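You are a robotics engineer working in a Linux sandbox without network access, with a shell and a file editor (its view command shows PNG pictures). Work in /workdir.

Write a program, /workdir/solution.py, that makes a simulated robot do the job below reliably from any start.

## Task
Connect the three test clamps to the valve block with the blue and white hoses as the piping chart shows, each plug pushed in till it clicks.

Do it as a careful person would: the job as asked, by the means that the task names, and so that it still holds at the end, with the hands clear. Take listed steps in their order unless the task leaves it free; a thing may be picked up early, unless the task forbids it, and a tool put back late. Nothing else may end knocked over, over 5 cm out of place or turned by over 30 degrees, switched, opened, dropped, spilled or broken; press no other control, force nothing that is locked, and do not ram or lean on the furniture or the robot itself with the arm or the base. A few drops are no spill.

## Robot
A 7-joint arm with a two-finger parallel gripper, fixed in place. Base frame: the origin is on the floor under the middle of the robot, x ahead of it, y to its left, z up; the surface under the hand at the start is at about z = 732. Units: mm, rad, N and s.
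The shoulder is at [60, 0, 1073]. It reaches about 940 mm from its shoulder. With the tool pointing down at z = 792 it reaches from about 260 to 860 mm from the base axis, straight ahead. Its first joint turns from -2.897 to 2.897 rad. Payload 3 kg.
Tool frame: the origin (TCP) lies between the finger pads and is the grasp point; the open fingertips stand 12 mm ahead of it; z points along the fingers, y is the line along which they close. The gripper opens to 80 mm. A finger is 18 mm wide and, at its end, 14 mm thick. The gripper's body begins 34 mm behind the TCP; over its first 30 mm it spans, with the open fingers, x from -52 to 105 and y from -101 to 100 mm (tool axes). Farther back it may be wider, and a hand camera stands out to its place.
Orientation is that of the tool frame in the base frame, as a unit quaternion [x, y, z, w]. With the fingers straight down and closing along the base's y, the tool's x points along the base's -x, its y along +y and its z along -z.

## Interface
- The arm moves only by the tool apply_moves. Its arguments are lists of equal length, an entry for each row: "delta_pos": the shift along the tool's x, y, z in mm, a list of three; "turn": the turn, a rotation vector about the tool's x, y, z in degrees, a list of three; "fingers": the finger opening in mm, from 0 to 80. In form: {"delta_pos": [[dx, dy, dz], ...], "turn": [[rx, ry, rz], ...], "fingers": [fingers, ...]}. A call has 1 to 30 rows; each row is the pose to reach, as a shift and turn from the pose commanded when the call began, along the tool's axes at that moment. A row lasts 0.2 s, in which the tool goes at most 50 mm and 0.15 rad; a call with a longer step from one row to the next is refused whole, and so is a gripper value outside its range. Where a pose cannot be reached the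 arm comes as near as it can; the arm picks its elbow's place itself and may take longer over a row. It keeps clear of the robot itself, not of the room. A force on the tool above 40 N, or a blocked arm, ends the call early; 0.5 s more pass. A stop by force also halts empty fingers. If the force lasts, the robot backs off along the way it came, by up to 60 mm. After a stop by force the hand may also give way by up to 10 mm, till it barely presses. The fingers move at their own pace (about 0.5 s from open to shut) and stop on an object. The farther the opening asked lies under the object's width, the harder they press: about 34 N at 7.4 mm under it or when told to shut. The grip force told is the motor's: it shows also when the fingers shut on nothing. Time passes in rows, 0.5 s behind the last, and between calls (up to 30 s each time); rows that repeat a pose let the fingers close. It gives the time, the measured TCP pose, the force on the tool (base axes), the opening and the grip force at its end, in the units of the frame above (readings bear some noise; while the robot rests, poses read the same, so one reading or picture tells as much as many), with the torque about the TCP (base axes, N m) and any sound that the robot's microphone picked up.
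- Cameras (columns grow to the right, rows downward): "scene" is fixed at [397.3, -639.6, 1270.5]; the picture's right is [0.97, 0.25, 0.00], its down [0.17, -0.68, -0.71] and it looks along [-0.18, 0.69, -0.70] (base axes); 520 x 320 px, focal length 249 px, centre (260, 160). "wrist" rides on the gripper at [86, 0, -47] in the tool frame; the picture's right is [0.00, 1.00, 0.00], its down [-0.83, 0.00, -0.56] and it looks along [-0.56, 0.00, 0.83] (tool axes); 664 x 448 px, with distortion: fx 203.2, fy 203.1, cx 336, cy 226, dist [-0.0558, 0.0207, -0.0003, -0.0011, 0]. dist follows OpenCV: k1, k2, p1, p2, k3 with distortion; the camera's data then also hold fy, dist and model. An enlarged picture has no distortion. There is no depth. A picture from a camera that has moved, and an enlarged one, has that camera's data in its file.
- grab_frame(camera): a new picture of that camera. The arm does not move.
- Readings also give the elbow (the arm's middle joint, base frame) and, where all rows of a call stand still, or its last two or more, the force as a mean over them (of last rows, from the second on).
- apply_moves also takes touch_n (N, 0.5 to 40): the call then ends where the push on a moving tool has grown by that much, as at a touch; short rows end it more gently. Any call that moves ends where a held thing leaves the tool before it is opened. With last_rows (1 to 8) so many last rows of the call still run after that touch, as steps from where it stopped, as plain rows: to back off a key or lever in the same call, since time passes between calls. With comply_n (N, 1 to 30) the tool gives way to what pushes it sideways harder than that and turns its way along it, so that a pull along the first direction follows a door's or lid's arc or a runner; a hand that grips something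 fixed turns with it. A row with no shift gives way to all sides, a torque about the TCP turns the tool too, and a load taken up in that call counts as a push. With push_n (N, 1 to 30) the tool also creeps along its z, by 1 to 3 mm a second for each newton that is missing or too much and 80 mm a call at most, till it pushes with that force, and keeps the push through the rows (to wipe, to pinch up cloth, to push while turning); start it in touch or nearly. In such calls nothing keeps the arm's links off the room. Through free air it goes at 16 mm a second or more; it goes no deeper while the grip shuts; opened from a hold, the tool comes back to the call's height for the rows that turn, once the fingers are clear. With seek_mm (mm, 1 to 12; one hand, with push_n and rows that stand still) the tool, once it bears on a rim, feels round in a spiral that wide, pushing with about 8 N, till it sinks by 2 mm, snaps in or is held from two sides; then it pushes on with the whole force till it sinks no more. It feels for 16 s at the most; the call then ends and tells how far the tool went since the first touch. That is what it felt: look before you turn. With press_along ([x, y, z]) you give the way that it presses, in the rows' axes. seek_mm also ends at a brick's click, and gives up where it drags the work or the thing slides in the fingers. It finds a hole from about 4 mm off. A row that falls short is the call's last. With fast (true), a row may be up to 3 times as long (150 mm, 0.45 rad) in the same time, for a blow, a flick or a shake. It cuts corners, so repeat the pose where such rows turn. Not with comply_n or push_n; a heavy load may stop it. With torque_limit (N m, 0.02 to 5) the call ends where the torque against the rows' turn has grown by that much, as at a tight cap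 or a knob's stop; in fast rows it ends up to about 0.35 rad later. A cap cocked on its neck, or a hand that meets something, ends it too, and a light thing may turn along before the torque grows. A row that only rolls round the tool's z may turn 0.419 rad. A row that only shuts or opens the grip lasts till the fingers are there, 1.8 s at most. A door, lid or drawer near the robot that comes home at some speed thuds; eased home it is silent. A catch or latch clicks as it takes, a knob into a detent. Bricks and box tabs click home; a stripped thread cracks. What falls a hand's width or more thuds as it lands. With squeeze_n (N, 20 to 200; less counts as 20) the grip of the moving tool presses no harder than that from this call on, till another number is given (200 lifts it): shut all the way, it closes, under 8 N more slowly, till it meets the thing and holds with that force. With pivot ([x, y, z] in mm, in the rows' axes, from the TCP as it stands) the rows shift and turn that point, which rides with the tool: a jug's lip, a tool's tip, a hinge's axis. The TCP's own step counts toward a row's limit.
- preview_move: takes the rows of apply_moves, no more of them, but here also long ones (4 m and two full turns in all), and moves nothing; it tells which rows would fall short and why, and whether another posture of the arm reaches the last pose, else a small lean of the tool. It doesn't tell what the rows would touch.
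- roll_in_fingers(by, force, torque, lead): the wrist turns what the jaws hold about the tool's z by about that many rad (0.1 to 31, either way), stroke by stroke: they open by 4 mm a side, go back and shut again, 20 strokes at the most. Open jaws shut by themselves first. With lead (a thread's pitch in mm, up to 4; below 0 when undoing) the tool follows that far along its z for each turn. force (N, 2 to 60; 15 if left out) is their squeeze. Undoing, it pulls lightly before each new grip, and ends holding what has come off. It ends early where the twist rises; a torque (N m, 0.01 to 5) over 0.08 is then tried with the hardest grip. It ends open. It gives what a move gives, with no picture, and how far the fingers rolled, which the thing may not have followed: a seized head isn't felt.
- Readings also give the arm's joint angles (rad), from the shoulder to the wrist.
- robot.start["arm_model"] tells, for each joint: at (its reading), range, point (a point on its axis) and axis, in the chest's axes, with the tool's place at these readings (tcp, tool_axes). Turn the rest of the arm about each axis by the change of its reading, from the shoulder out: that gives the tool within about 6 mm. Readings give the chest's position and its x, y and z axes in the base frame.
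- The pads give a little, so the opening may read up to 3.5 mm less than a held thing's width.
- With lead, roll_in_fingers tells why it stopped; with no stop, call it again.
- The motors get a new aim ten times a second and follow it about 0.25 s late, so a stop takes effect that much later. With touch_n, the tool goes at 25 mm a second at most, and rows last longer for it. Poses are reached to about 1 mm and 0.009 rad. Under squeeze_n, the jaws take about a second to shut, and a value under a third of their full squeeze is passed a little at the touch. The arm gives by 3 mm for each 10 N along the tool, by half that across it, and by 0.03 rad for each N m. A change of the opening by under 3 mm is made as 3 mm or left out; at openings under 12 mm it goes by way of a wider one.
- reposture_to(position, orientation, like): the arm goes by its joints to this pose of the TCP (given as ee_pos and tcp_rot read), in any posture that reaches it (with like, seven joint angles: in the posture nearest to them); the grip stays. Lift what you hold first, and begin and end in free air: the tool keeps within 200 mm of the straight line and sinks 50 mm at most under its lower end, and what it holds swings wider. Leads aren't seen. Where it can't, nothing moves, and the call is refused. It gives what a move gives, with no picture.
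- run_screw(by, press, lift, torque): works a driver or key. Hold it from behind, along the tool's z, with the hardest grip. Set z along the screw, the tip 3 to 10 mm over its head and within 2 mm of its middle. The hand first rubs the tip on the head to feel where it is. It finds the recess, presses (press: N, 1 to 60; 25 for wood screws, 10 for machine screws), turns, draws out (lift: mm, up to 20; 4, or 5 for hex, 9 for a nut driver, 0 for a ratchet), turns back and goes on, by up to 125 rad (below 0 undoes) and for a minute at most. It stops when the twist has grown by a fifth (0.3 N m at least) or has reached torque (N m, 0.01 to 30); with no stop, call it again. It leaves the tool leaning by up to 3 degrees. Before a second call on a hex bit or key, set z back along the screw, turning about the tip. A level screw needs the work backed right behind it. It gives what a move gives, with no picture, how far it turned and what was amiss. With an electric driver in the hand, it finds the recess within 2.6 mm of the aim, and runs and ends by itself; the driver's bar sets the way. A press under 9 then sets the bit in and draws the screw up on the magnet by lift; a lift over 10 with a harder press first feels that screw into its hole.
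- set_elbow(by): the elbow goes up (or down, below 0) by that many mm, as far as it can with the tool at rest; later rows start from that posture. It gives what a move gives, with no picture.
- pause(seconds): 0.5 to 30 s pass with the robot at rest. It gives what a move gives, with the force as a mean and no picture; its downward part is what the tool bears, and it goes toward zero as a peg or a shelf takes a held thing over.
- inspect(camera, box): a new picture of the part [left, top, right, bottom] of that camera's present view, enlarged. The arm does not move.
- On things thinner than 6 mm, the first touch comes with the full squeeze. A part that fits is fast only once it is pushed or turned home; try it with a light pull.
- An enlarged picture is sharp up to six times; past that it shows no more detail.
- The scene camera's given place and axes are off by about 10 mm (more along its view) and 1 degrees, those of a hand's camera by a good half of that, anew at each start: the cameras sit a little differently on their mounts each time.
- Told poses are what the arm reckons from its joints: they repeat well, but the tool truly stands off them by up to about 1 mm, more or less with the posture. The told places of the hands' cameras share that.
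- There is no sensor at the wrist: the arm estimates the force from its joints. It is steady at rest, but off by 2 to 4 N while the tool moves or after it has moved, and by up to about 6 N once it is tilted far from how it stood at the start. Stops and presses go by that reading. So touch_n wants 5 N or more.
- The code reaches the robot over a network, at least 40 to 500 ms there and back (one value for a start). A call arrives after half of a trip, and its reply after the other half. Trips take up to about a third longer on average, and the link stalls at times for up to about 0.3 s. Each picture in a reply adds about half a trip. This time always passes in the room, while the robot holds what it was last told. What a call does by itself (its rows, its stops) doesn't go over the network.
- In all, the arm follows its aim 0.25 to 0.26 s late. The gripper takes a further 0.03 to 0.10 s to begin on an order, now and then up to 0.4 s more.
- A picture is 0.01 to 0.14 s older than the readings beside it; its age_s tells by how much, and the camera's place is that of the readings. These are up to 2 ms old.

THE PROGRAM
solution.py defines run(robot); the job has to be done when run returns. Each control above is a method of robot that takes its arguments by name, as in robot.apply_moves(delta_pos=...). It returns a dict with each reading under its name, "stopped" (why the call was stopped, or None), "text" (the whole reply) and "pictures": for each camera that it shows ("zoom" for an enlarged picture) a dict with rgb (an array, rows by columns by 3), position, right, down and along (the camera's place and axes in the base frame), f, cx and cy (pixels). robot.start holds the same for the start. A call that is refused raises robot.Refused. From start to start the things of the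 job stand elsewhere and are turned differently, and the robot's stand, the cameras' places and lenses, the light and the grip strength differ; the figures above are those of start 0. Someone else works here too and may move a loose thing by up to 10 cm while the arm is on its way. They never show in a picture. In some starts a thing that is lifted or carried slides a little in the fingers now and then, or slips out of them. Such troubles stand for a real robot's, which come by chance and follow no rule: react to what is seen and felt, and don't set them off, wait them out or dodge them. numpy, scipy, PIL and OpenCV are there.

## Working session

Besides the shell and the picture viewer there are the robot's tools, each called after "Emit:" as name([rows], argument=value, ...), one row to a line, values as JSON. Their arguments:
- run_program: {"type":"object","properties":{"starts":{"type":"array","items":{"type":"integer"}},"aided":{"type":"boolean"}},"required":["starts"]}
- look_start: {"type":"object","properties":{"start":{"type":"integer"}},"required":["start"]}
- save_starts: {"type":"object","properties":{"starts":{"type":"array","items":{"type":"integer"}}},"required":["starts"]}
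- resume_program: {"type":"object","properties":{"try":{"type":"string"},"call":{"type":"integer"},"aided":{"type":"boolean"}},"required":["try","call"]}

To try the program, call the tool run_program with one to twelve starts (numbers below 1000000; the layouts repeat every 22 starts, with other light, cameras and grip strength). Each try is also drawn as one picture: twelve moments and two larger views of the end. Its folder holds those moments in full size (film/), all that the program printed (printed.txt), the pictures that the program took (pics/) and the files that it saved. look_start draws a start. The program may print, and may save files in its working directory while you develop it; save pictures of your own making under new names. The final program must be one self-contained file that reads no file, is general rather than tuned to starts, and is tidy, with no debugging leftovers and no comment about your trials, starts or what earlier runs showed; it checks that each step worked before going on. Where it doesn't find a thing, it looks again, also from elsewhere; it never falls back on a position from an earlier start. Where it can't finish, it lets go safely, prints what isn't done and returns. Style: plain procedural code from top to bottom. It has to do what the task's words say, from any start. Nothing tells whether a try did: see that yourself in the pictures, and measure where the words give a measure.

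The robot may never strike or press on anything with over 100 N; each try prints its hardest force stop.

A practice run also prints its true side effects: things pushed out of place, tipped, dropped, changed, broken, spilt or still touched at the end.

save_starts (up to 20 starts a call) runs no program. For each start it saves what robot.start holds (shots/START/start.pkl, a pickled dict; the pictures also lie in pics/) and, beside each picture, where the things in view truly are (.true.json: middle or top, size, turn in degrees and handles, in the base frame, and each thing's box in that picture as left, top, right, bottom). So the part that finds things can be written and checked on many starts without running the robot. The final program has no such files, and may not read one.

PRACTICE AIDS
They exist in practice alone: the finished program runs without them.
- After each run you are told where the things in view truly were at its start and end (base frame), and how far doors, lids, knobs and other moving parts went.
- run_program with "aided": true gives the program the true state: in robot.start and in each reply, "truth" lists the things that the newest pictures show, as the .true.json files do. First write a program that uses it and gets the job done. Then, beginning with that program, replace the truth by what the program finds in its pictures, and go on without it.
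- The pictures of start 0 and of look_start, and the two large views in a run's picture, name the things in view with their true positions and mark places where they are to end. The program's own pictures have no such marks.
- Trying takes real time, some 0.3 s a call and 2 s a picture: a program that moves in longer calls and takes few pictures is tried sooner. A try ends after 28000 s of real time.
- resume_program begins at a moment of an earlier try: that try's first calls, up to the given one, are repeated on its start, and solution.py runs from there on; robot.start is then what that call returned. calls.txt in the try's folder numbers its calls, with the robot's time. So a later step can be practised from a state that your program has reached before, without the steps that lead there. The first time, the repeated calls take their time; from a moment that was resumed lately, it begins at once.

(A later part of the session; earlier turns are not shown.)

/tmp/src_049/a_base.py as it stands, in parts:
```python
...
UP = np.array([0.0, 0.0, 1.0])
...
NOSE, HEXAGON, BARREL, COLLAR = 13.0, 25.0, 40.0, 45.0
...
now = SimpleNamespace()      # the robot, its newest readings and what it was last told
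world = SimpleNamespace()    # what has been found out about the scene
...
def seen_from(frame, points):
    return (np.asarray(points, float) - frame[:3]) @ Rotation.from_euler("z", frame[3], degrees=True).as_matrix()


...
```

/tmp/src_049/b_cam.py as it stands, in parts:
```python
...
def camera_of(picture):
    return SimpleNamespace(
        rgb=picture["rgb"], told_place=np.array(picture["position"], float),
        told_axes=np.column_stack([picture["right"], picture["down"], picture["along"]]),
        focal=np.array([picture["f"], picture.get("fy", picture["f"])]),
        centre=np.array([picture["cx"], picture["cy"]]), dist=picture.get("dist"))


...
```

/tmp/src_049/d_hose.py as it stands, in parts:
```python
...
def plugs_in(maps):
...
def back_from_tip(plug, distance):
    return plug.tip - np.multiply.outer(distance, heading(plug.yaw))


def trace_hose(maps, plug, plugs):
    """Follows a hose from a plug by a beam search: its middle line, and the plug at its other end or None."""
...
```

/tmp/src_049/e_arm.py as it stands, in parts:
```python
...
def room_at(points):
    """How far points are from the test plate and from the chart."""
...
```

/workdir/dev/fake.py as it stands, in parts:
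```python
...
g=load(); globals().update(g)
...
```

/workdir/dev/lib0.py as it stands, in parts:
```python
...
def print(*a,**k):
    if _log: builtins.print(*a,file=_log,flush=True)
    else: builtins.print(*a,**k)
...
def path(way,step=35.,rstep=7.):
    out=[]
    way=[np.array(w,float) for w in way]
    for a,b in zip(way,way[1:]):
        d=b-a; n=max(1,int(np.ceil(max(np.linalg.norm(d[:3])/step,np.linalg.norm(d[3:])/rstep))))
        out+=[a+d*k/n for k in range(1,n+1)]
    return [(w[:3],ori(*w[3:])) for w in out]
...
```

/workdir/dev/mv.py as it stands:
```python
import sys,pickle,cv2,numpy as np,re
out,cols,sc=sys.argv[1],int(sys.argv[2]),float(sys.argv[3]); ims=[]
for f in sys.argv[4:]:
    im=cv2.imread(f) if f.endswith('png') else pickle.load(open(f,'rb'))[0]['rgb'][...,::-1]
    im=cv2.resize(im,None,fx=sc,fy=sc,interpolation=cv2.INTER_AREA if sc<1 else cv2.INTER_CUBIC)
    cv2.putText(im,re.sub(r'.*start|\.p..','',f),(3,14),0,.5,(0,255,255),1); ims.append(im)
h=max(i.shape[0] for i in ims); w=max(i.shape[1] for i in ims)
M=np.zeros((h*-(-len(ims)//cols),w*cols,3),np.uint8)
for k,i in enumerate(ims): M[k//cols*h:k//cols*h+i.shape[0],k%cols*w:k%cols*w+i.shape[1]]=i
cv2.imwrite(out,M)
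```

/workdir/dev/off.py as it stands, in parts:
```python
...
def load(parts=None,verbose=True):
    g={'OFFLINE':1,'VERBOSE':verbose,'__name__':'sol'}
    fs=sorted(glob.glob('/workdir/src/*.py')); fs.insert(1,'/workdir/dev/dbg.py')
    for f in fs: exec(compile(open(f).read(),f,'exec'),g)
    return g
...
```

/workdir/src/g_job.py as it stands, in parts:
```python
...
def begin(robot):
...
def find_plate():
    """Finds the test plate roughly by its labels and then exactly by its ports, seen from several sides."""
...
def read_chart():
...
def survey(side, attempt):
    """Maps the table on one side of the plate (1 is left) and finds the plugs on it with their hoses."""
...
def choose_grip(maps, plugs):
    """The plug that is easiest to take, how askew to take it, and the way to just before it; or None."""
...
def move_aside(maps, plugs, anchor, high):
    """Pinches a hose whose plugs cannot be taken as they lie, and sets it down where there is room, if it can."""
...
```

```bash
cd /workdir; cat src/c_plate.py src/d_hose.py src/d_tip.py src/e_arm.py
```

```text
# ---------------------------------------------------------------- the test plate

def yellow(rgb):
    red, green, blue = np.moveaxis(rgb, -1, 0)
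    return (red > 50) & (green > 0.65 * red) & (green < 1.1 * red) & (blue < 0.52 * green)


def frame_from_labels(view, table, middle, pitch):
    """The frame of a thing that faces the robot with three yellow labels in a row, or None.

    middle is the place of the middle label in that frame, and pitch the step from one label to the next."""
    flat, places = top_view(view, np.r_[view.told_place[:2], table + middle[2]], 0.0, (1400, 1400), 0.7)
    patches = cv2.morphologyEx(yellow(flat).astype(np.uint8), cv2.MORPH_CLOSE, np.ones((7, 7)))
    labels = [centre for centre, area, _ in blobs(patches, places, 0.7) if 120 < area < 2500]
    best, frame = 14.0, None
    for trio in combinations(labels, 3):
        for k in range(3):
            left, centre, right = np.roll(trio, k, 0)
            misfit = abs(np.linalg.norm(left - right) / 2 - pitch) + np.linalg.norm(left + right - 2 * centre)
            if misfit < best:
                yaw = azimuth(left - right) - 90
                yaw = wrap(yaw if heading(yaw) @ centre > 0 else yaw + 180)
                best, frame = misfit, np.r_[placed(np.r_[np.mean(trio, 0), yaw], -np.array(middle)), yaw]
    return frame


def hole_scores(grey, scale):
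    """How much each pixel looks like the middle of a port: a dark disc, lighter all round."""
    grey = np.log(grey + 20)
    disc = cv2.getStructuringElement(cv2.MORPH_ELLIPSE, (int(4.5 * scale) | 1,) * 2).astype(np.float32)
    inside = cv2.filter2D(grey, -1, disc / disc.sum())
    smooth = cv2.GaussianBlur(grey, (0, 0), 0.4 * scale)
    rim = [ndimage.shift(smooth, 4.7 * scale * heading(a)[:2], order=1, mode="nearest") for a in range(0, 360, 30)]
    return np.clip(np.sort(rim, 0)[:6].mean(0) - inside, 0, 0.8)


def hole_middle(view, guess):
    """The middle of the dark disc round a guess, from a circle through its edge; None if it is not clear."""
    radii, rays = np.arange(1.5, 6.01, 0.1), heading(np.arange(0, 360, 10.0))
    for _ in range(2):
        grey = sample(view, guess + rays[:, None] * radii[None, :, None]).mean(-1)
        rise = ndimage.gaussian_filter1d(grey, 3, axis=1, order=1) * (np.abs(radii - HOLE_RADIUS) < 1.4)
        edge = radii[rise.argmax(1)]
        design = np.c_[rays[:, :2], np.ones(len(rays))]
        fit = least_squares(lambda c: design @ c - edge, [0, 0, HOLE_RADIUS], loss="soft_l1", f_scale=0.15)
        guess = guess + np.r_[fit.x[:2], 0]
    return guess if np.median(np.abs(fit.fun)) < 0.2 and abs(fit.x[2] - HOLE_RADIUS) < 0.9 else None


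def ports_in(view, reach):
    """Pixel of each port that a picture shows, looked for within reach of where it is expected."""
    scale, found = 3.0, {}
    for row in (VALVE_PORTS, CLAMP_PORTS):
        layout = np.array(list(row.values()))
        middle = placed(world.plate, layout.mean(0))
        flat, places = top_view(view, middle, world.plate[3], (2 * reach + 40, 2 * reach + 330), scale)
        score = hole_scores(flat.mean(-1), scale)
        wide = cv2.dilate(score, np.ones((7, 7)))
        shifts = np.mgrid[-reach:reach + 1, -reach:reach + 1].reshape(2, -1).T
        best = 0.0, None
        for slant in np.linspace(-0.04, 0.04, 9):
            for stretch in np.linspace(0.96, 1.04, 9):
                offsets = shifts[:, None] + layout[:, 1:2] * [slant, stretch]
                cells = np.round(offsets * scale + (np.array(score.shape) - 1) / 2).astype(int)
                totals = wide[cells[..., 0], cells[..., 1]].sum(1)
                if totals.max() > best[0]:
                    best = totals.max(), cells[totals.argmax()]
        if best[0] < 1.0:
            continue
        for name, (i, j) in zip(row, best[1]):
            near = np.s_[i - 6:i + 7, j - 6:j + 7]
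            peak = np.unravel_index(score[near].argmax(), score[near].shape)
            hole = hole_middle(view, places[near][peak]) if score[near][peak] > 0.15 else None
            if hole is not None:
                found[name] = project(view, hole)
    return found


def adjust(sightings):
    """Fits the plate's frame and the camera's seat on its mount to all ports seen so far."""
    def misfit(x):
        pixels = [(project(view, placed(x[:4], [PORTS[name] for name in found]), x[4:]) - list(found.values())).ravel()
                  for view, found in sightings]
        return np.concatenate(pixels + [x[4:7] / 20, x[7:] / 0.04])

    fit = least_squares(misfit, np.r_[world.plate, world.mount], loss="soft_l1", f_scale=0.7,
                        x_scale=[1] * 7 + [0.004] * 3)
    world.plate, world.mount = fit.x[:4], fit.x[4:]
    log("adjust", [len(f) for v, f in sightings], world.plate, world.mount[:3], np.degrees(world.mount[3:]), "rms", np.sqrt(np.mean(fit.fun ** 2)))  #DBG
    return np.median(np.abs(fit.fun))


def shows_hole(view, port):
    """Whether a picture shows the dark hole of a port, so that there is no plug in it."""
    flat, places = top_view(view, placed(world.plate, PORTS[port]), 0.0, (17, 17), 3.0)
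    score, places = hole_scores(flat.mean(-1), 3.0)[19:32, 19:32], places[19:32, 19:32]
    return score.max() > 0.55 and hole_middle(view, places.reshape(-1, 3)[score.argmax()]) is not None


# ---------------------------------------------------------------- hoses and plugs

def ramp(x, low, high):
    return np.clip((x - low) / (high - low), 0, 1)


def on_plate(places):
    x, y, _ = np.moveaxis(seen_from(world.plate, places), -1, 0)
    return (np.abs(x + 26) < 140) & (np.abs(y) < 187)


def colour_maps(view, origin, size, scale):
    """A flat map at the height of a lying plug's axis: how brassy, blue, white and unlike the table each spot is."""
    flat, places = top_view(view, origin, 0.0, size, scale)
    shown = ndimage.binary_erosion(flat.sum(-1) > 0, iterations=2) & ~hidden_by_chart(view.told_place, places)
    warmth = np.log((flat[..., 0] + 6) / (flat[..., 2] + 6)) - world.table_warmth
    light = np.log(flat.mean(-1) + 6)
    wood = (shown & (np.abs(warmth) < 0.09)).astype(np.float32)
    around = [cv2.blur(m, (int(50 * scale),) * 2) for m in (light * wood, wood)]
    lighter = light - (around[0] + 1e-3 * np.median(light[shown])) / (around[1] + 1e-3)
    white = ramp(-warmth, 0.08, 0.2) * ramp(-warmth, 0.8, 0.55) * ramp(lighter, -0.1, 0.12)
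    white *= 1 - 0.6 * on_plate(places)
    layers = dict(brass=ramp(warmth, 0.15, 0.55), blue=ramp(-warmth, 0.6, 1.2), white=white,
                  thing=ramp(np.abs(warmth), 0.07, 0.22))
    return SimpleNamespace(origin=places[0, 0], scale=scale, places=places, shown=shown, flat=flat,
                           **{name: (layer * shown).astype(np.float32) for name, layer in layers.items()})


def value_at(maps, layer, points):
    cells = (np.asarray(points)[..., :2] - maps.origin[:2]) * maps.scale
    return ndimage.map_coordinates(getattr(maps, layer), np.moveaxis(cells, -1, 0), order=1)


def plug_scores(maps, tips, yaws):
    """How well a plug with its tip at each place, pointing each way, explains a map; also how blue its collar is."""
    def mean(layer, back, side):
        back, side = (v.ravel()[:, None] for v in np.meshgrid(back, side))
        spots = tips[:, None] - back * heading(yaws)[:, None] + side * heading(yaws + 90)[:, None]
        return value_at(maps, layer, spots).mean(1)

    nose, body = np.linspace(1, NOSE - 2, 6), np.linspace(NOSE + 2, BARREL - 1, 8)
    score = mean("brass", nose, (-2.2, 0, 2.2)) - 0.5 * mean("brass", nose, (-4.6, 4.6))
    score += 0.4 * (mean("brass", (0.8,), (-1.5, 0, 1.5)) - mean("brass", (-0.8, -2), (-1.5, 0, 1.5)))
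    score += mean("thing", body, (-5, -2, 2, 5)) - mean("brass", body, (-3, 0, 3))
    score -= 0.6 * mean("thing", body, (-10.5, 10.5))
    collar, hose = BARREL + np.array([1.5, 3.5]), COLLAR + np.array([2, 5, 8])
    blue, white = ((mean(colour, collar, (-4, 0, 4)) + mean(colour, hose, (-1, 1))) / 2 for colour in ("blue", "white"))
    return score + np.maximum(blue, white), blue


def fit_plug(maps, tip, yaw, stages):
    """Shifts and turns a plug on ever finer grids till it fits a map best."""
    for reach, swing in stages:
        x, y, a = (v.ravel() for v in np.meshgrid(*[np.linspace(-1, 1, 7)] * 3))
        tips, yaws = tip + reach * np.c_[x, y, 0 * x], yaw + swing * a
        scores, blueness = plug_scores(maps, tips, yaws)
        best = scores.argmax()
        tip, yaw = tips[best], yaws[best]
    colour = "blue" if blueness[best] > 0.35 else "white"
    return SimpleNamespace(tip=tip, yaw=wrap(yaw), score=scores[best], colour=colour)


def plugs_in(maps):
    found, yaws = [], np.arange(0, 360, 6.0)
    for centre, area, points in blobs(maps.brass > 0.25, maps.places, maps.scale):
        if 6 < area < 600:
            for spot in points[::max(1, len(points) // 6)] if area > 130 else [centre]:
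                tips = spot + (NOSE / 2 - 0.5) * heading(yaws)
                best = plug_scores(maps, tips, yaws)[0].argmax()
                found.append(fit_plug(maps, tips[best], yaws[best], ((3, 9), (1, 3))))
    plugs = []
    for plug in sorted(found, key=lambda p: -p.score):
        if plug.score > 1.6 and all(np.linalg.norm(plug.tip - other.tip) > 11 for other in plugs):
            plugs.append(plug)
    return plugs


def back_from_tip(plug, distance):
    return plug.tip - np.multiply.outer(distance, heading(plug.yaw))


def trace_hose(maps, plug, plugs):
    """Follows a hose from a plug by a beam search: its middle line, and the plug at its other end or None."""
    others = [other for other in plugs if other is not plug and other.colour == plug.colour]
    lines, yaws, scores = back_from_tip(plug, COLLAR)[None, None], np.array([plug.yaw + 180]), np.zeros(1)
    turns, step = np.array([0, -5, 5, -11, 11, -18, 18, -27, 27.0]), 5.0
    best = -np.inf, lines[0], None
    for count in range(1, int(HOSE_LENGTH / step) + 6):
        parents = np.repeat(np.arange(len(lines)), len(turns))
        turned = np.tile(turns, len(lines))
        yaws = yaws[parents] + turned
        spots, aside = lines[parents, -1] + step * heading(yaws), 5.5 * heading(yaws + 90)
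        sides = value_at(maps, plug.colour, spots + aside) + value_at(maps, plug.colour, spots - aside)
        gain = value_at(maps, plug.colour, spots) - 0.25 * sides - 0.25 - (turned / 32) ** 2
        again = np.linalg.norm(lines[parents, :-6] - spots[:, None], axis=2).min(1, initial=99) < 3
        scores = scores[parents] + gain - again
        order = np.argsort(-scores)
        cells = np.round(np.c_[spots[:, :2] / 2.5, yaws / 12][order])
        kept = order[np.sort(np.unique(cells, axis=0, return_index=True)[1])[:120]]
        lines, yaws, scores = np.concatenate([lines[parents[kept]], spots[kept, None]], 1), yaws[kept], scores[kept]
        if scores[0] > best[0]:
            best = scores[0], lines[0], None
        for other in others if count * step > HOSE_LENGTH - 80 else []:
            gaps = np.linalg.norm(lines[:, -1] - back_from_tip(other, COLLAR), axis=1)
            arrived = (gaps < 5) & (np.abs(wrap(yaws - other.yaw)) < 40)
            if arrived.any() and scores[arrived].max() + 8 > best[0]:
                best = scores[arrived].max() + 8, lines[arrived][0], other
    return best[1:]


def first_cover(maps, plug):
    """How far from a plug's tip another hose first lies across it or its hose; infinite where none does."""
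    own = np.r_[back_from_tip(plug, np.arange(0, COLLAR, 5.0)), plug.line]
    own = ndimage.zoom(own, (3, 1), order=1)
    first = np.inf
    for other in maps.plugs:
        if other is not plug and other is not plug.mate and other.mate is not plug:
            gaps = np.linalg.norm(own[:, None] - ndimage.zoom(other.line, (3, 1), order=1), axis=2).min(1)
            stretches, count = ndimage.label(gaps < 4)
            for (k,) in ndimage.minimum_position(gaps, stretches, range(1, count + 1)) if count else []:
                if gaps[k] < 2.5 and (value_at(maps, "blue", own[k:k + 1])[0] > 0.4) == (other.colour == "blue"):
                    first = min(first, k * 5 / 3)
    return first


# ---------------------------------------------------------------- the plug in the fingers

def from_tool(points):
    return now.position + points @ now.axes.T


def brass_in(view):
    rgb = cv2.GaussianBlur(view.rgb.astype(np.float32), (0, 0), 1.0)
    return np.log((rgb[..., 0] + 8) / (rgb[..., 2] + 8)) - world.table_warmth


def tip_in(view, guess):
    """The held plug's tip in the tool's axes, from the outline of its brass nose, and how clear that outline is."""
    brass = ramp(brass_in(view), 0.1, 0.9)
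    backs = 2.5, 3.5, 4.5, 5.5, 8.5, 9.5, 10.5, 11.5    # the groove in the nose is left out
    outline = [((-back, side * 3.08), (0, side)) for back in backs for side in (-1, 1)]
    outline += [((0, side), (1, 0)) for side in np.linspace(-1.8, 1.8, 8)]
    edge, normal = np.moveaxis(np.array(outline) @ PLUG_AXES[:2], 1, 0)

    def contrast(tips, gap):
        pixels = [project(view, from_tool(tips[:, None] + edge + way * gap * normal)) - 0.5 for way in (-1, 1)]
        inner, outer = (ndimage.map_coordinates(brass, [p[..., 1], p[..., 0]], order=1) for p in pixels)
        return (inner - outer).mean(1)

    tip = guess
    for reach, counts, gap in (((16, 4, 0), (33, 9, 1), 1.2), ((1.5, 1, 12), (11, 9, 13), 0.5),
                               ((0.4, 0.3, 2), (9, 7, 17), 0.3)):
        tips = tip + corners(*[np.linspace(-r, r, n) for r, n in zip(reach, counts)]) @ PLUG_AXES
        tip = tips[contrast(tips, gap).argmax()]
    return tip, contrast(tip[None], 0.8)[0]


def lean_in(view, tip):
    """By how many degrees the held plug leans towards the camera: leaning away, its hexagon hides more of the nose.

    Gives None where glare hides the end of the nose."""
    backs = np.arange(8, 19, 0.1)
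    pixels = project(view, from_tool(tip + corners(-backs, np.linspace(-2, 2, 5), (0,)) @ PLUG_AXES)) - 0.5
    if (ndimage.map_coordinates(view.rgb[..., 2], pixels.T[::-1], order=1) > 235).mean() > 0.12:
        return None
    brass = ndimage.map_coordinates(ramp(brass_in(view), 0.0, 0.7), pixels.T[::-1], order=1).reshape(-1, 5).mean(1)
    return np.degrees((backs[np.cumsum(brass - 0.5).argmax()] - NOSE_SHOWN) / PLUG_RADIUS)


# ---------------------------------------------------------------- the arm and what it must keep clear of

def learn_arm(start):
    model, chest = start["arm_model"], np.array(start["chest position"])
    axes = unit(model["axis"])
    world.arm = SimpleNamespace(
        at=np.array(model["at"]), low=np.array(model["range"])[:, 0], high=np.array(model["range"])[:, 1],
        points=np.array(model["point"]) + chest, axes=axes, cross=np.array([np.cross(np.eye(3), a) for a in axes]),
        tcp=np.array(model["tcp"]) + chest, tool=Rotation.from_matrix(np.array(model["tool_axes"]).T).as_matrix())


def forward(joints):
    """For many postures: the tool's place and axes, and each joint's place and axis."""
    arm = world.arm
    turn, shift = np.tile(np.eye(3), (len(joints), 1, 1)), np.zeros((len(joints), 3))
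    points, axes = [], []
    for j in range(7):
        points.append(turn @ arm.points[j] + shift)
        axes.append(turn @ arm.axes[j])
        angle = (joints[:, j] - arm.at[j])[:, None, None]
        turn = turn @ (np.eye(3) + np.sin(angle) * arm.cross[j] + (1 - np.cos(angle)) * (arm.cross[j] @ arm.cross[j]))
        shift = points[-1] - turn @ arm.points[j]
    return turn @ arm.tcp + shift, turn @ arm.tool, np.stack(points, 1), np.stack(axes, 1)


def track(joints, position, axes, rounds):
    """Follows tool poses by the least joint motion, as the robot does. Also gives the miss, in radians or 300 mm."""
    for _ in range(rounds):
        tcp, tool, points, joint_axes = forward(joints)
        miss = np.c_[(position - tcp) / 300, Rotation.from_matrix(axes @ tool.swapaxes(1, 2)).as_rotvec()]
        slope = np.concatenate([np.cross(joint_axes, tcp[:, None] - points) / 300, joint_axes], 2)
        change = (slope @ np.linalg.solve(slope.swapaxes(1, 2) @ slope + 1e-3 * np.eye(6), miss[..., None]))[..., 0]
        change *= np.minimum(1, 0.4 / np.abs(change).max(1, keepdims=True).clip(1e-9))
        joints = np.clip(joints + change, world.arm.low, world.arm.high)
    return joints, np.linalg.norm(miss, axis=1)


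def stretch(poses):
    """How far the wrist is from the shoulder."""
    return np.linalg.norm(poses[..., :3] - 207 * axes_of(poses)[..., 2] - world.arm.points[1], axis=-1)


def hand_points(opening):
    """Points on the outside of the hand, in the tool's axes."""
    across = np.linspace(-101, 101, 15)
    return np.vstack([
        corners((-20, 0, 20), across, (-35,)), corners((-30, 30), across, (-60, -100)),
        corners((-52, -38), (-16, 0, 16), (-47, -65, -82)),
        [(x, y, z) for x, z in ((97, -51), (111, -71), (78, -66), (55, -80)) for y in (-13, 0, 13)],
        corners((-9, 9), np.outer((-1, 1), opening / 2 + np.array([0, 14])).ravel(), (12, -6)),
        corners((-10, 10), (-opening / 2 - 24, opening / 2 + 24), (-28,))])


def plate_boxes():
    boxes = [((-165, -187, 0), (112, 187, 10)), ((39, -154, 0), (100, 154, 40)), ((87, -140, 0), (101, 140, 53))]
    boxes += [((-156, y - 44, 0), (-45, y + 44, 51)) for y in (-CLAMP_PITCH, 0, CLAMP_PITCH)]
    boxes += [(port * (1, 1, 0) - (9, 9, 0), port + (9, 9, 33 * (name in world.plugged)))
              for name, port in PORTS.items()]
    return np.array(boxes, float)


def room_at(points):
    """How far points are from the test plate and from the chart."""
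    boxes, local = plate_boxes().astype(np.float32), seen_from(world.plate, points).astype(np.float32)
    room = np.full(local.shape[:-1], np.inf, np.float32)
    for low, high in boxes:
        beyond = np.maximum(low - local, local - high)
        room = np.minimum(room, np.linalg.norm(np.maximum(beyond, 0), axis=-1) + np.minimum(beyond.max(-1), 0))
    x, y, z = np.moveaxis(seen_from(world.chart, points), -1, 0)
    over_face, top = z * np.cos(CHART_SLOPE) - x * np.sin(CHART_SLOPE), on_chart(CHART_SIZE[0], 0.0)
    return np.minimum(room, np.max([over_face, np.abs(y) - CHART_SIZE[1] / 2, z - top[2], x - top[0] - 60], 0) - 5)


def hand_room(poses, opening):
    """For many poses: how far the hand and the wrist's lower end stay from the test plate and the chart."""
    poses = np.asarray(poses, float)
    axes = axes_of(poses).swapaxes(1, 2)
    hand = poses[:, None, :3] + hand_points(opening) @ axes
    wrist = poses[:, None, :3] + corners((0,), (0,), (-135, -165, -195, -225)) @ axes
    return np.minimum(room_at(hand).min(1), room_at(wrist).min(1) - 50)


def arm_room(joints):
    points = forward(joints)[2]
    links = points[:, None, 4] + np.linspace(0, 1, 6)[:, None] * (points[:, 3] - points[:, 4])[:, None]
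    return np.minimum(room_at(links), links[..., 2] - world.plate[2]).min(1) - 105


def rehearse(ways, joints):
    """Plays ways through on the arm model: the postures along each, and its worst miss."""
    rows = [steps_along(way, 45.0, 9.0) for way in ways]
    length = max(len(r) for r in rows)
    rows = np.array([np.r_[r, np.repeat(r[-1:], length - len(r), 0)] for r in rows])
    axes, postures, worst = axes_of(rows), [np.broadcast_to(joints, (len(ways), 7))], 0
    for k in range(length):
        posture, miss = track(postures[-1], rows[:, k, :3], axes[:, k], 3)
        postures.append(posture)
        worst = np.maximum(worst, miss)
    return rows, np.stack(postures, 1), worst
```

```bash
cd /workdir; cat src/f_plan.py; cat dev/fake.py dev/dbg.py dev/resume.py dev/portzoom.py dev/plist.py
```

```text
# ---------------------------------------------------------------- choosing ways

def swings(start, *places, end):
    """Ways from a pose by some places to another: turning round either side, with yaw and pitch early or late."""
    path = np.array([start[:3], *places, end[:3]])
    marks = np.cumsum(np.r_[0, np.linalg.norm(np.diff(path, axis=0), axis=1) + 1])
    shares = np.union1d(marks / marks[-1], np.linspace(0, 1, 7))
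    track_of_tcp = [np.interp(shares, marks / marks[-1], column) for column in path.T]
    short = wrap(end[3] - start[3])
    return [list(np.column_stack(track_of_tcp + [start[3] + np.interp(shares, turning, (0, swing)),
                                                 np.interp(shares, tilting, (start[4], end[4])),
                                                 start[5] * (1 - shares)]))
            for swing in (short, short - np.copysign(360, short)) if abs(swing) < 330
            for turning in ((0, 1), (0, 1 / 2), (1 / 3, 1))
            for tilting in ((0, 1), (0, 1 / 3), (1 / 3, 2 / 3), (2 / 3, 1))]


def best_way(ways, opening, extra=0.0):
    """The way that the arm follows most easily and clear of everything, or None."""
    if not ways:
        return None
    rows, postures, miss = rehearse([[now.pose, *way] for way in ways], now.joints)
    margin = np.minimum(postures - world.arm.low, world.arm.high - postures).min(2)
    steps = np.abs(np.diff(postures, axis=1)).max(2)
    costs = extra + steps.sum(1) + 20 * ramp(steps.max(1), 0.4, 1.0)
    costs += 8 * ramp(margin[:, -1], 0.3, 0) + 4 * ramp(margin.min(1), 0.2, 0)
    costs += 10 * ramp(np.abs(postures[..., 2]).max(1), 0.8, 1.6)
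    for k in np.argsort(costs):
        if miss[k] > 0.025 or postures[k, :, 3].min() < min(0.55, now.joints[3] - 0.05):
            continue
        room = hand_room(rows[k], opening)
        if room[2:].min() > min(2.0, room[0] - 1) and room[-1] > 2 and arm_room(postures[k]).min() > 0:
            log("way", k, "of", len(ways), "cost %.1f" % costs[k], "step %.2f" % steps[k].max(), "margin %.2f" % margin[k].min(), "ends", postures[k, -1])  #DBG
            return ways[k]
    log("no way", "miss", miss.min(), [(round(hand_room(rows[k], opening).min()), round(arm_room(postures[k]).min()), postures[k, :, 3].min().round(2)) for k in np.flatnonzero(miss < 0.025)[:5]])  #DBG
    return None


def over(place, height):
    return np.r_[place[:2], world.plate[2] + height]


def in_reach(place):
    """A place to pass through, drawn in towards the robot where the arm would be stretched."""
    limit = np.interp(place[2] - world.plate[2], (150, 280, 450, 600), (800, 740, 670, 560))
    return np.r_[place[:2] * min(1.0, limit / np.linalg.norm(place[:2])), place[2]]


def ways_to(pose, height=270.0):
    """Ways that rise, swing over at a height above the table and sink to a pose."""
    start, end = (np.r_[p[:2], max(p[2], world.plate[2] + min(height, 110.0)), p[3:]] for p in (now.pose, pose))
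    tops = [p[:3] if p[2] > world.plate[2] + height - 5 else in_reach(over(p, height)) for p in (start, end)]
    return [way + [pose] for way in swings(start, *tops, end=end)]


def climb(height):
    """Lifts the hand to a height if the arm can follow, outwards and tipped back where its wrist needs that."""
    outward = heading(azimuth(now.pose))
    way = best_way([[np.r_[in_reach(over(now.pose[:3] + out * outward, height)), now.pose[3], now.pose[4] - tip, 0]]
                    for out, tip, _ in corners((0, 60, 120), (0, 15, 30, 45), (0,))], now.opening)
    if way:
        rise(height, *way)


def look_down_from(x, y, height):
    """Brings the camera over a spot of the plate's frame, or as near to that as the arm reaches, with the elbow up."""
    spot = placed(world.plate, (x, y, height))
    back = max(0.0, np.linalg.norm(spot[:2]) - 600)
    pose = viewing_pose(spot - back * heading(azimuth(spot)), world.plate[3] + 180, 22 - back / 8)
    way = best_way(ways_to(pose), now.opening)
    if way:
        go(*way, rest=1)
    elif now.pose[2] < world.plate[2] + 380:    # going by its joints, the hand may dip into the hoses
        climb(400.0)
    if not way or not now.reply["stopped"] and abs(now.joints[2]) > 0.45:
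        upright = np.r_[np.radians(azimuth(pose)), 0.3, 0, 1.5, 0, 1.5, np.radians(azimuth(pose) - world.plate[3])]
        note(now.robot.reposture_to(position=pose[:3].tolist(),
                                    orientation=Rotation.from_matrix(axes_of(pose)).as_quat().tolist(),
                                    like=track(upright[None], pose[:3], axes_of(pose), 12)[0][0].tolist()))
        now.pose = pose_of(now.position, now.axes)
        log("elbow", now.reply["clock"], now.joints, now.position - pose[:3], now.reply["stopped"])  #DBG
    if now.reply["stopped"]:
        raise Trouble("the hand was held up on its way")


def shrug(height):
    """A way that tips the hand till the camera hangs down, lifts it so a hose slides off, and rights it; or None."""
    ways, costs = [], []
    for pitch, lift, ahead in corners((-90, -80, -70), (0, 20, 40), (0, 50)):
        tipped = np.r_[now.pose[:3] + lift * UP - ahead * heading(now.pose[3]), now.pose[3], pitch, 0]
        top = over(tipped, max(height, tipped[2] - world.plate[2]) + 60)
        ways.append([tipped, np.r_[top, tipped[3:]], np.r_[top, now.pose[3], -30, 0]])
        costs.append(pitch / 2 + lift / 8 + ahead / 12)
    return best_way(ways, now.opening, np.array(costs))


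def rise(height, *way):
    """Lifts the hand out from among the hoses. Where one catches on it, slackens it and slips out from under it."""
    way, tried = [now.pose, *way], []
    for _ in range(9):
        if way[-1][2] < world.plate[2] + height:
            way.append(np.r_[over(way[-1], height), way[-1][3:]])
        if go(*way, step=10.0, turn=4.0, touch_n=11):
            return
        taut = np.r_[note(now.robot.pause(seconds=0.5))["force"], now.reply["ft_torque"]]
        go(shifted(now.pose, 15 * unit(taut[:3])), rest=2)
        pull, twist = np.split(taut - np.r_[now.force, now.reply["ft_torque"]], 2)
        lever = 1000 * np.cross(pull, twist) / (pull @ pull)
        lever = (lever - pull * lever[2] / min(pull[2], -1.0)) * (1, 1, 0)
        back, side = heading(now.pose[3]), heading(now.pose[3] + 90)
        log("HOOKED", taut, pull, twist, lever @ back, lever @ side)  #DBG
        if np.linalg.norm(pull) < 2.5:
            way = [now.pose]
        elif pull[2] > -0.4 * np.linalg.norm(pull):
            way = [shifted(now.pose, 25 * unit(pull) + 15 * UP)]
        elif abs(lever @ side) > max(70, lever @ back):
            way = [shifted(now.pose, -70 * unit(lever) + 10 * UP)]
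        elif "ahead" not in tried and (lever @ back > 50 or now.pose[4] > -5):
            way, tried = [shifted(now.pose, -70 * back + 15 * UP)], ["ahead"]
        elif tried == ["ahead"] and (way := shrug(height)):
            log("SHRUG", way[0][4])  #DBG
            tried.append("shrug")
        else:
            way = [np.r_[now.pose[:3] + 15 * back, now.pose[3], 5, 0],
                   np.r_[now.pose[:3] + 45 * back + 20 * UP, now.pose[3], 15, 0]]
            tried = []
    raise Trouble("the hand is caught in a hose")


def grip_pose(plug, skew=0.0):
    return np.r_[back_from_tip(plug, GRIP_BACK + abs(skew) / 20) + GRIP_ABOVE * UP, plug.yaw + skew, TILT, 0.0]


def before(pose, height):
    """The pose from which the camera sees the plug that a grip pose would take."""
    return shifted(pose, height * UP - 20 * heading(pose[3]))


def plugging_pose(port, yaw, depth, rock=0.0):
    """The pose in which the held plug stands upright, or rocked by some degrees, with its tip at a depth in a port."""
    pose = np.array([0, 0, 0, yaw, TILT - 90.0 - now.lean + rock, 0])
    pose[:3] = placed(world.plate, PORTS[port]) - depth * UP - axes_of(pose) @ now.tip
    return pose


def failures_at(place):
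    return sum(np.linalg.norm((place - spot)[:2]) < 15 for spot in world.shunned)


def approach_mark(port, yaw):
    """The place under which failures at a port with the hand at about a yaw are counted."""
    return placed(world.plate, PORTS[port]) + 40 * heading(yaw)


def roomy_yaws(port):
    """Yaws at which the hand has room at a port, with its camera clear of finished hoses; each with a cost."""
    sides = np.arange(160.0, 346.0, 5.0)
    poses = np.array([plugging_pose(port, world.plate[3] + side, NOSE + 1) for side in sides])
    room = hand_room(poses, OPEN)
    hoses = [np.linspace(PORTS[a], PORTS[b], 12) for a, b, _ in world.lines if {a, b} <= world.plugged]
    camera = seen_from(world.plate, poses[:, :3] + 110 * heading(poses[:, 3]))
    gaps = KDTree(np.vstack(hoses + [np.full((1, 3), 1e3)])[:, :2]).query(camera[:, :2])[0]
    costs = 8 * ramp(room, 8, 2) + 15 * ramp(gaps, 50, 15) + 2 * ramp(gaps, 80, 50) + np.abs(sides - 255) / 30
    costs += 2 * ramp(hand_room(poses - (0, 0, 0, 0, 6, 0), OPEN), 3, -2)
    costs += [3 * failures_at(approach_mark(port, yaw)) for yaw in poses[:, 3]]
    chosen = []
    for k in np.argsort(costs):
        if room[k] > 2 and all(abs(sides[k] - sides[other]) > 12 for other in chosen):
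            chosen.append(k)
    log("yaws", np.array([(sides[k], room[k], costs[k]) for k in chosen]).round(1).tolist())  #DBG
    return [(world.plate[3] + sides[k], costs[k]) for k in chosen]


def tethered_ways(anchor, end):
    """Ways for a held plug whose hose hangs from a port, with a cost for how far each winds the hose round the hand."""
    port = placed(world.plate, PORTS[anchor])
    outs = [(pose[:3] - port) * (1, 1, 0) for pose in (now.pose, end)]
    first, last = (port + min(170, np.linalg.norm(out)) * unit(out) for out in outs)
    ways, costs = [], []
    for places in ([first, last], *([first, port + 75 * heading(world.plate[3] + side), last] for side in (0, 180))):
        for way in swings(now.pose, *(over(place, 250.0) for place in places), end=end):
            rows = steps_along([now.pose, *way], 20.0, 20.0)
            winding = np.unwrap(wrap(azimuth(port - rows[:, :3]) - rows[:, 3] - 180), period=360)
            ways.append(way)
            costs.append(20 * ramp(np.abs(winding).max(), 95, 260) + 4 * ramp(abs(winding[-1]), 100, 160))
    return ways, np.array(costs)
import sys,time; sys.path.insert(0,'dev'); from off import *
g=load(); globals().update(g)
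class Stop(Exception): pass
def fake_send(rows,**o):
    q=now.joints[None]
    for r in np.asarray(rows,float): q,_=track(q,r[:3],axes_of(r),4)
    now.joints=q[0]; now.pose=np.array(rows[-1],float); now.position=now.pose[:3].copy(); now.axes=axes_of(now.pose); return True
g['send']=fake_send
def state(run,n):
    v=view_of(g,f'runs/{run}/v{n:03d}.pkl'); now.tip,now.opening=pickle.load(open(f'runs/{run}/n{n:03d}.pkl','rb')); now.lean=0; now.width=14.4; now.heard=''
    if not hasattr(world,'maps'): world.maps={}
    g['take_picture']=lambda *a:v; return v
def resurvey(run,n,side):
    state(run,n); l=g['look_down_from']; g['look_down_from']=lambda *a:None; m=survey(side,0); g['look_down_from']=l; return m
def timed(f,*a):
    t=time.time()
    try: f(*a)
    except Trouble as e: print('TROUBLE',e)
    print('   -- %s %.1f s'%(f.__name__,time.time()-t))
import pickle, builtins, time, copy
np.set_printoptions(precision=2, suppress=True, linewidth=250)
_log = open('log.txt', 'w') if globals().get('OFFLINE') is None else None
_n = [0]
def log(*a):
    if _log: builtins.print(*a, file=_log, flush=True)
    elif globals().get('VERBOSE'): builtins.print(*a)
def keep(view):
    _n[0] += 1
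    if _log:
        pickle.dump((vars(view), {k: v for k, v in vars(world).items() if k not in ('lens','maps')}, now.pose, now.position, now.axes, now.joints), open('v%03d.pkl' % _n[0], 'wb'))
        pickle.dump((now.tip, now.opening), open('n%03d.pkl' % _n[0], 'wb'))
        log('picture', _n[0])
    return view
"""resume.py run picture 'code' -> solution.py that takes up that run's state; prints the call number"""
import sys,pickle,base64,os,subprocess,re,zlib
run,n,code=sys.argv[1],int(sys.argv[2]),sys.argv[3]
v,w,pose,pos,axes,q=pickle.load(open(f'runs/{run}/v{n:03d}.pkl','rb')); w.pop('maps',None)
f=f'runs/{run}/n{n:03d}.pkl'; tip,opening=pickle.load(open(f,'rb')) if os.path.exists(f) else (None,29.)
lens=pickle.load(open(f'runs/{run}/v001.pkl','rb')); lv=lens[0]; shape=lv.pop('rgb').shape
lv['told_place'],lv['told_axes']=(lv['told_place']-lens[3])@lens[4],lens[4].T@lv['told_axes']
blob=base64.b64encode(pickle.dumps((w,pose,tip,opening,lv,shape))).decode()
open('/tmp/tail.py','w').write(f'''
_run=run
def run(robot):
    import base64
    w,pose,tip,opening,lv,shape=pickle.loads(base64.b64decode("{blob}"))
    vars(world).update(w); world.lens=SimpleNamespace(rgb=np.zeros(shape),**lv); world.maps={{}}
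    now.robot,now.opening,now.heard,now.tip,now.pose=robot,opening,"",tip,pose
    now.lean=0.; now.popped=False; note(robot.pause(seconds=0.5)); now.pose=pose
'''+''.join('    '+l+'\n' for l in code.split('\n')))
subprocess.run(['./mk.sh','/tmp/tail.py'])
calls=[l for l in open(f'runs/{run}/calls.txt') if 'inspect' in l or 'grab_frame' in l]; print(calls[n-1])
"""portzoom.py run x y z size pics... : the surroundings of a place in each picture of a run"""
import sys,json,cv2,numpy as np,glob,os
run=sys.argv[1]; P=np.array(sys.argv[2:5],float); half=float(sys.argv[5]); ims=[]
for f in sorted(glob.glob(f'runs/{run}/pics/*_zoom.json')):
    d=json.load(open(f)); d=d.get('camera',d) if isinstance(d.get('camera'),dict) else d
    im=cv2.imread(f[:-4]+'png'); l=(P-d['position'])@np.c_[d['right'],d['down'],d['along']]
    if l[2]<60: continue
    u,v=d['cx']+d['f']*l[0]/l[2],d['cy']+d['f']*l[1]/l[2]; r=half*d['f']/l[2]
    if not(0<u<im.shape[1] and 0<v<im.shape[0]): continue
    M=np.array([[r/100,0,u-r],[0,r/100,v-r]]); c=cv2.warpAffine(im,M,(200,200),flags=cv2.WARP_INVERSE_MAP|cv2.INTER_CUBIC)
    cv2.putText(c,os.path.basename(f)[:4].strip('_'),(3,14),0,.5,(0,255,255),1); ims.append(c)
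while len(ims)%6: ims.append(ims[0]*0)
cv2.imwrite('v/a.png',np.vstack([np.hstack(ims[k:k+6]) for k in range(0,len(ims),6)]))
import sys,json,glob,os,re
run=sys.argv[1]
calls=[l.split() for l in open(f'runs/{run}/calls.txt') if 'inspect' in l or 'grab_frame' in l]
fs=sorted(glob.glob(f'runs/{run}/pics/*.json'),key=lambda f:int(os.path.basename(f).split('_')[0]))[2:]
print(len(fs),len(calls))
for f,c in zip(fs,calls):
    d=json.load(open(f)); print(os.path.basename(f)[:-10],c[0],c[1],[round(x) for x in d['position']],end=' | ')
```

```bash
cd /workdir; cat dev/off.py; ls shots | head -40; python3 dev/plist.py 049_start891 | tr '|' '\n' | sed -n '60,140p' | tr '\n' '|'; echo; cat runs/049_start891/printed.txt | uniq -c; cat runs/049_start891/pics/562_zoom.json; head -5 runs/049_start891/calls.txt
```

```text
import glob,pickle,sys
def load(parts=None,verbose=True):
    g={'OFFLINE':1,'VERBOSE':verbose,'__name__':'sol'}
    fs=sorted(glob.glob('/workdir/src/*.py')); fs.insert(1,'/workdir/dev/dbg.py')
    for f in fs: exec(compile(open(f).read(),f,'exec'),g)
    return g
def view_of(g,f):
    v,w,pose,pos,axes,q=pickle.load(open(f,'rb'))
    for k,x in w.items(): setattr(g['world'],k,x)
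    n=g['now']; n.pose,n.position,n.axes,n.joints=pose,pos,axes,q
    return g['SimpleNamespace'](**v)
0
1
10
11
12
13
14
15
16
17
18
19
2
20
21
3
4
5
6
7
8
9
 434 387 916.7 [236, 309, 850] | 436 389 924.1 [123, 388, 943] | 454 406 965.0 [188, 568, 1201] | 456 408 971.4 [572, 187, 1202] | 458 410 980.4 [670, 333, 886] | 461 413 983.1 [676, 352, 832] | 464 416 986.0 [676, 351, 886] | 468 420 1002.2 [315, 418, 856] | 481 432 1033.2 [188, 569, 1200] | 483 434 1039.7 [23, 592, 887] | 486 437 1042.4 [13, 611, 831] | 489 440 1045.3 [13, 610, 886] | 493 443 1073.2 [425, 326, 931] | 506 456 1102.6 [187, 570, 1199] | 509 459 1110.5 [570, 187, 1200] | 511 461 1118.2 [701, 22, 887] | 514 464 1120.9 [711, 39, 832] | 517 467 1123.7 [711, 39, 886] | 522 471 1139.3 [281, 280, 896] | 535 484 1172.0 [187, 568, 1200] | 537 486 1178.3 [103, 569, 886] | 540 489 1181.2 [96, 588, 831] | 544 493 1185.2 [95, 591, 886] | 548 496 1213.5 [474, 299, 937] | 560 508 1242.8 [570, 187, 1201] | 562 510 1249.2 [188, 569, 1200] | 564 512 1255.5 [577, 166, 1201] | 566 514 1261.9 [166, 577, 1200] | 568 516 1268.2 [479, 195, 1201] | 570 518 1273.3 [196, 477, 1200] | 573 520 1278.6 [570, 188, 1201] | 575 522 1285.0 [189, 570, 1200] | 580 527 1295.5 [570, 188, 1201] | 582 529 1301.9 [188, 569, 1200] | 584 531 1308.3 [577, 165, 1200] | 586 533 1314.5 [166, 577, 1200] | 588 535 1320.8 [478, 195, 1201] | 591 538 1327.2 [195, 476, 1201] | 593 540 1332.3 [571, 189, 1199] | 595 542 1338.7 [188, 569, 1201] | 601 547 1349.1 [571, 189, 1199] | 603 549 1355.4 [188, 569, 1201] | 605 551 1361.7 [578, 166, 1199] | 607 553 1368.0 [165, 576, 1201] | 609 555 1374.3 [480, 195, 1199] | 611 557 1379.5 [195, 477, 1201] | 613 559 1384.6 [572, 189, 1199] | 615 561 1391.0 [188, 568, 1200] | 620 566 1401.5 [572, 189, 1199] | 622 568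 1407.9 [188, 569, 1200] | 624 570 1414.3 [578, 166, 1199] | 627 572 1420.6 [165, 576, 1200] | 629 574 1427.0 [479, 195, 1199] | 631 576 1432.2 [195, 477, 1200] | 633 578 1437.4 [571, 188, 1199] | 635 580 1443.8 [187, 569, 1200] | 640 585 1454.4 [571, 189, 1199] | 642 587 1460.5 [187, 568, 1200] | 644 589 1466.9 [578, 167, 1199] | 646 591 1473.2 [165, 576, 1200] | 648 593 1479.5 [479, 195, 1199] | 650 595 1484.6 [194, 476, 1200] | 652 597 1489.8 [570, 189, 1198] | 655 599 1496.2 [186, 568, 1200] | 660 604 1506.8 [570, 189, 1198] | 662 606 1513.2 [187, 568, 1201] | 664 608 1519.3 [578, 166, 1199] | 666 610 1525.6 [165, 576, 1200] | 668 612 1531.9 [479, 195, 1198] | 670 614 1537.1 [194, 477, 1200] | 672 616 1542.3 [570, 188, 1198] | 674 618 1548.7 [187, 569, 1200] | 679 623 1559.2 [570, 189, 1198] | 681 625 1565.6 [187, 568, 1200] | 683 627 1571.8 [578, 167, 1198] | 686 629 1578.0 [164, 576, 1200] | 688 631 1584.2 [479, 196, 1199] | 690 633 1589.4 [194, 477, 1200] | 692 635 1594.5 [571, 189, 1199] | 694 637 1600.8 [186, 569, 1200] | 699 642 1611.2 [570, 189, 1198] |
      1 2A to X OUT: the hose could not be moved aside; trying again
      1 2A to X OUT: the fingers did not close on a hose; trying again
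      1 2A to X OUT: the hose from port X OUT could not be lifted out; trying again
      1 2A to X OUT: the plug did not click into port X OUT; trying again
     18 3A to Z OUT: no blue hose was found that can be taken; trying again
      1 3A to Z OUT: the plug does not sit well in the fingers; trying again
     12 3A to Z OUT: no blue hose was found that can be taken; trying again
      1 Not connected: 3A to Z OUT, 3B to Z IN
{"position": [188.5, 569.2, 1200.3], "right": [-0.709, 0.7052, -0.0016], "down": [0.6887, 0.6928, 0.2137], "along": [0.1519, 0.1505, -0.9769], "f": 365.5, "cx": 256.2, "cy": 306.4, "age_s": 0.033}1 1.8 s apply_moves
2 1.9 s grab_frame
3 4.4 s apply_moves
4 4.5 s inspect
5 8.3 s apply_moves
```

Emit:
save_starts(starts=[885,891])

```text
shots/885: start.pkl, pics/000_scene.true.json, pics/000_wrist.true.json
shots/891: start.pkl, pics/000_scene.true.json, pics/000_wrist.true.json
```

```bash
cd /workdir; cat > dev/rebuild.py <<'EOF'
"""rebuild(run,start): world state of a final-build run from its first pictures"""
import sys,json,glob,os,pickle; sys.path.insert(0,'dev')
from fake import *
from PIL import Image
def pic(run,n):
    f=glob.glob(f'runs/{run}/pics/{n:03d}_*.json')[0]; d=json.load(open(f)); d['rgb']=np.array(Image.open(f[:-4]+'png').convert('RGB'))
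    return camera_of(d)
def numbers(run): return sorted(int(os.path.basename(f).split('_')[0]) for f in glob.glob(f'runs/{run}/pics/*.json'))[2:]
def rebuild(run,start):
    g['VERBOSE']=False
    begin(SimpleNamespace(start=pickle.load(open(f'shots/{start}/start.pkl','rb'))))
    it=iter(numbers(run)); g['take_picture']=lambda *a:pic(run,next(it))
    find_plate(); world.lines=read_chart(); g['VERBOSE']=True
def look(run,n,side):
    v=pic(run,n); g['take_picture']=lambda *a:v
    return survey(side,0)
EOF
cat > dev/t40.py <<'EOF'
import sys; sys.path.insert(0,'dev')
from rebuild import *
rebuild('049_start891',891); print(world.plate,world.chart,world.lines)
world.plugged={'1A','1B','2A','2B','X OUT','X IN','Y OUT','Y IN'}; world.side=-1
m=look('049_start891',562,1)
cv2.imwrite('v/b.png',m.flat[::-1,::-1,::-1])
ps=[p for p in m.plugs if p.colour=='blue']
print(choose_grip(m,ps))
g['set_fingers']=lambda o:True
now.width=6
print(move_aside(m,ps,None,False))
EOF
python3 dev/t40.py; python3 dev/mv.py v/a.png 2 1 runs/049_start891/pics/562_zoom.png runs/049_start891/pics/560_zoom.png; sed -n 505,530p runs/049_start891/calls.txt | tr '\n' '|'
```

```text
[357.64 356.83 720.47  45.15] [515.54 536.72 720.47  55.84] [('1A', 'Y OUT', 'blue'), ('1B', 'Y IN', 'white'), ('2A', 'X OUT', 'blue'), ('2B', 'X IN', 'white'), ('3A', 'Z OUT', 'blue'), ('3B', 'Z IN', 'white')]
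way 0 of 12 cost 1.4 step 0.31 margin 0.64 ends [1.02 0.55 0.32 1.15 0.03 1.8  0.54]
None
505 1235.5 s apply_moves|506 1241.1 s apply_moves|507 1242.7 s reposture_to|508 1242.8 s inspect|509 1249.1 s apply_moves|510 1249.2 s inspect|511 1255.4 s apply_moves|512 1255.5 s inspect|513 1261.8 s apply_moves|514 1261.9 s inspect|515 1268.1 s apply_moves|516 1268.2 s inspect|517 1273.2 s apply_moves|518 1273.3 s inspect|519 1278.5 s apply_moves|520 1278.6 s inspect|521 1285.0 s apply_moves|522 1285.0 s inspect|523 1287.1 s pause|524 1288.3 s apply_moves|525 1290.1 s apply_moves|526 1295.4 s apply_moves|527 1295.5 s inspect|528 1301.8 s apply_moves|529 1301.9 s inspect|530 1308.2 s apply_moves|[ WARN:0@2.812] global loadsave.cpp:1063 imwrite_ Unsupported depth image for selected encoder is fallbacked to CV_8U.
Traceback (most recent call last):
  File "/workdir/dev/t40.py", line 11, in <module>
    print(move_aside(m,ps,None,False))
          ~~~~~~~~~~^^^^^^^^^^^^^^^^^
  File "/workdir/src/g_job.py", line 225, in move_aside
    costs += 20 * ramp(hand_room(poses, WIDE), 5, 2) + 20 * ramp(stretch(np.array(poses)), 775, 810)
                       ~~~~~~~~~^^^^^^^^^^^^^
  File "/workdir/src/e_arm.py", line 79, in hand_room
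    axes = axes_of(poses).swapaxes(1, 2)
           ~~~~~~~^^^^^^^
  File "/workdir/src/a_base.py", line 72, in axes_of
    angles = np.asarray(poses, float)[..., [3, 5, 4]] + [0, 180, 0]
             ~~~~~~~~~~~~~~~~~~~~~~~~^^^^^^^^^^^^^^^^
IndexError: index 3 is out of bounds for axis 0 with size 0
```

View /workdir/v/a.png

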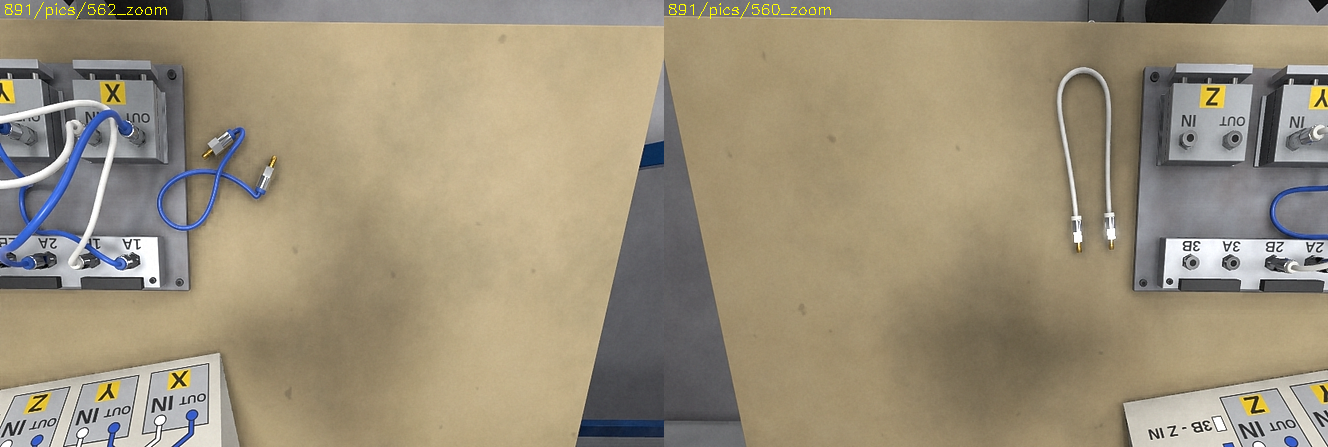

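```bash
cd /workdir; cat > dev/t40.py <<'EOF'
import sys; sys.path.insert(0,'dev')
from rebuild import *
rebuild('049_start891',891)
world.plugged={'1A','1B','2A','2B','X OUT','X IN','Y OUT','Y IN'}; world.side=-1
for n in (562,566,570):
    m=look('049_start891',n,1)
    ps=plugs_in(m)
    for p in ps:
        l,mate=trace_hose(m,p,ps); print(n,p.colour,seen_from(world.plate,p.tip),p.yaw-world.plate[3],p.score,len(l),room_at(back_from_tip(p, HEXAGON) + 20 * UP))
EOF
python3 dev/t40.py; python3 - <<'EOF'
import cv2,numpy as np
ims=[]
for n,(x,y) in ((562,(220,175)),):
    im=cv2.imread(f'/workdir/runs/049_start891/pics/{n}_zoom.png'); ims.append(cv2.resize(im[y-70:y+70,x-80:x+80],None,fx=5,fy=5,interpolation=cv2.INTER_CUBIC))
cv2.imwrite('/workdir/v/a.png',np.hstack(ims))
EOF
```

```text
way 0 of 12 cost 1.4 step 0.31 margin 0.64 ends [1.02 0.55 0.32 1.15 0.03 1.8  0.54]
562 blue [-54.94 293.05   8.  ] -204.1471446729808 2.7239425 2 97.49640655517578
562 blue [-54.21 206.66   8.  ] -53.14714467298079 2.6886654 3 43.55757141113281
562 blue [-128.14  -22.87    8.  ] -187.1471446729808 2.0263643 51 -18.014909744262695
way 0 of 12 cost 0.0 step 0.00 margin 1.04 ends [1.03 0.55 0.32 1.15 0.03 1.8  0.54]
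566 blue [-53.57 205.92   8.  ] -53.14714467298079 2.7256458 3 42.885189056396484
566 blue [-54.58 293.03   8.  ] -204.1471446729808 2.706406 2 97.47598266601562
566 white [-110.81  -20.69    8.  ] -25.147144672980787 1.8808146 2 -22.557647705078125
way 0 of 12 cost 0.0 step 0.00 margin 1.04 ends [1.03 0.55 0.32 1.15 0.03 1.8  0.54]
570 blue [-54.34 206.5    8.  ] -53.14714467298079 2.801342 3 43.407684326171875
570 blue [-54.94 292.95   8.  ] -205.1471446729808 2.6996894 2 97.00949096679688
570 white [-126.53  -19.67    8.  ] -92.14714467298079 1.7390363 28 -23.0
570 white [-110.58  -21.36    8.  ] -93.14714467298079 1.7154857 63 -23.0
```

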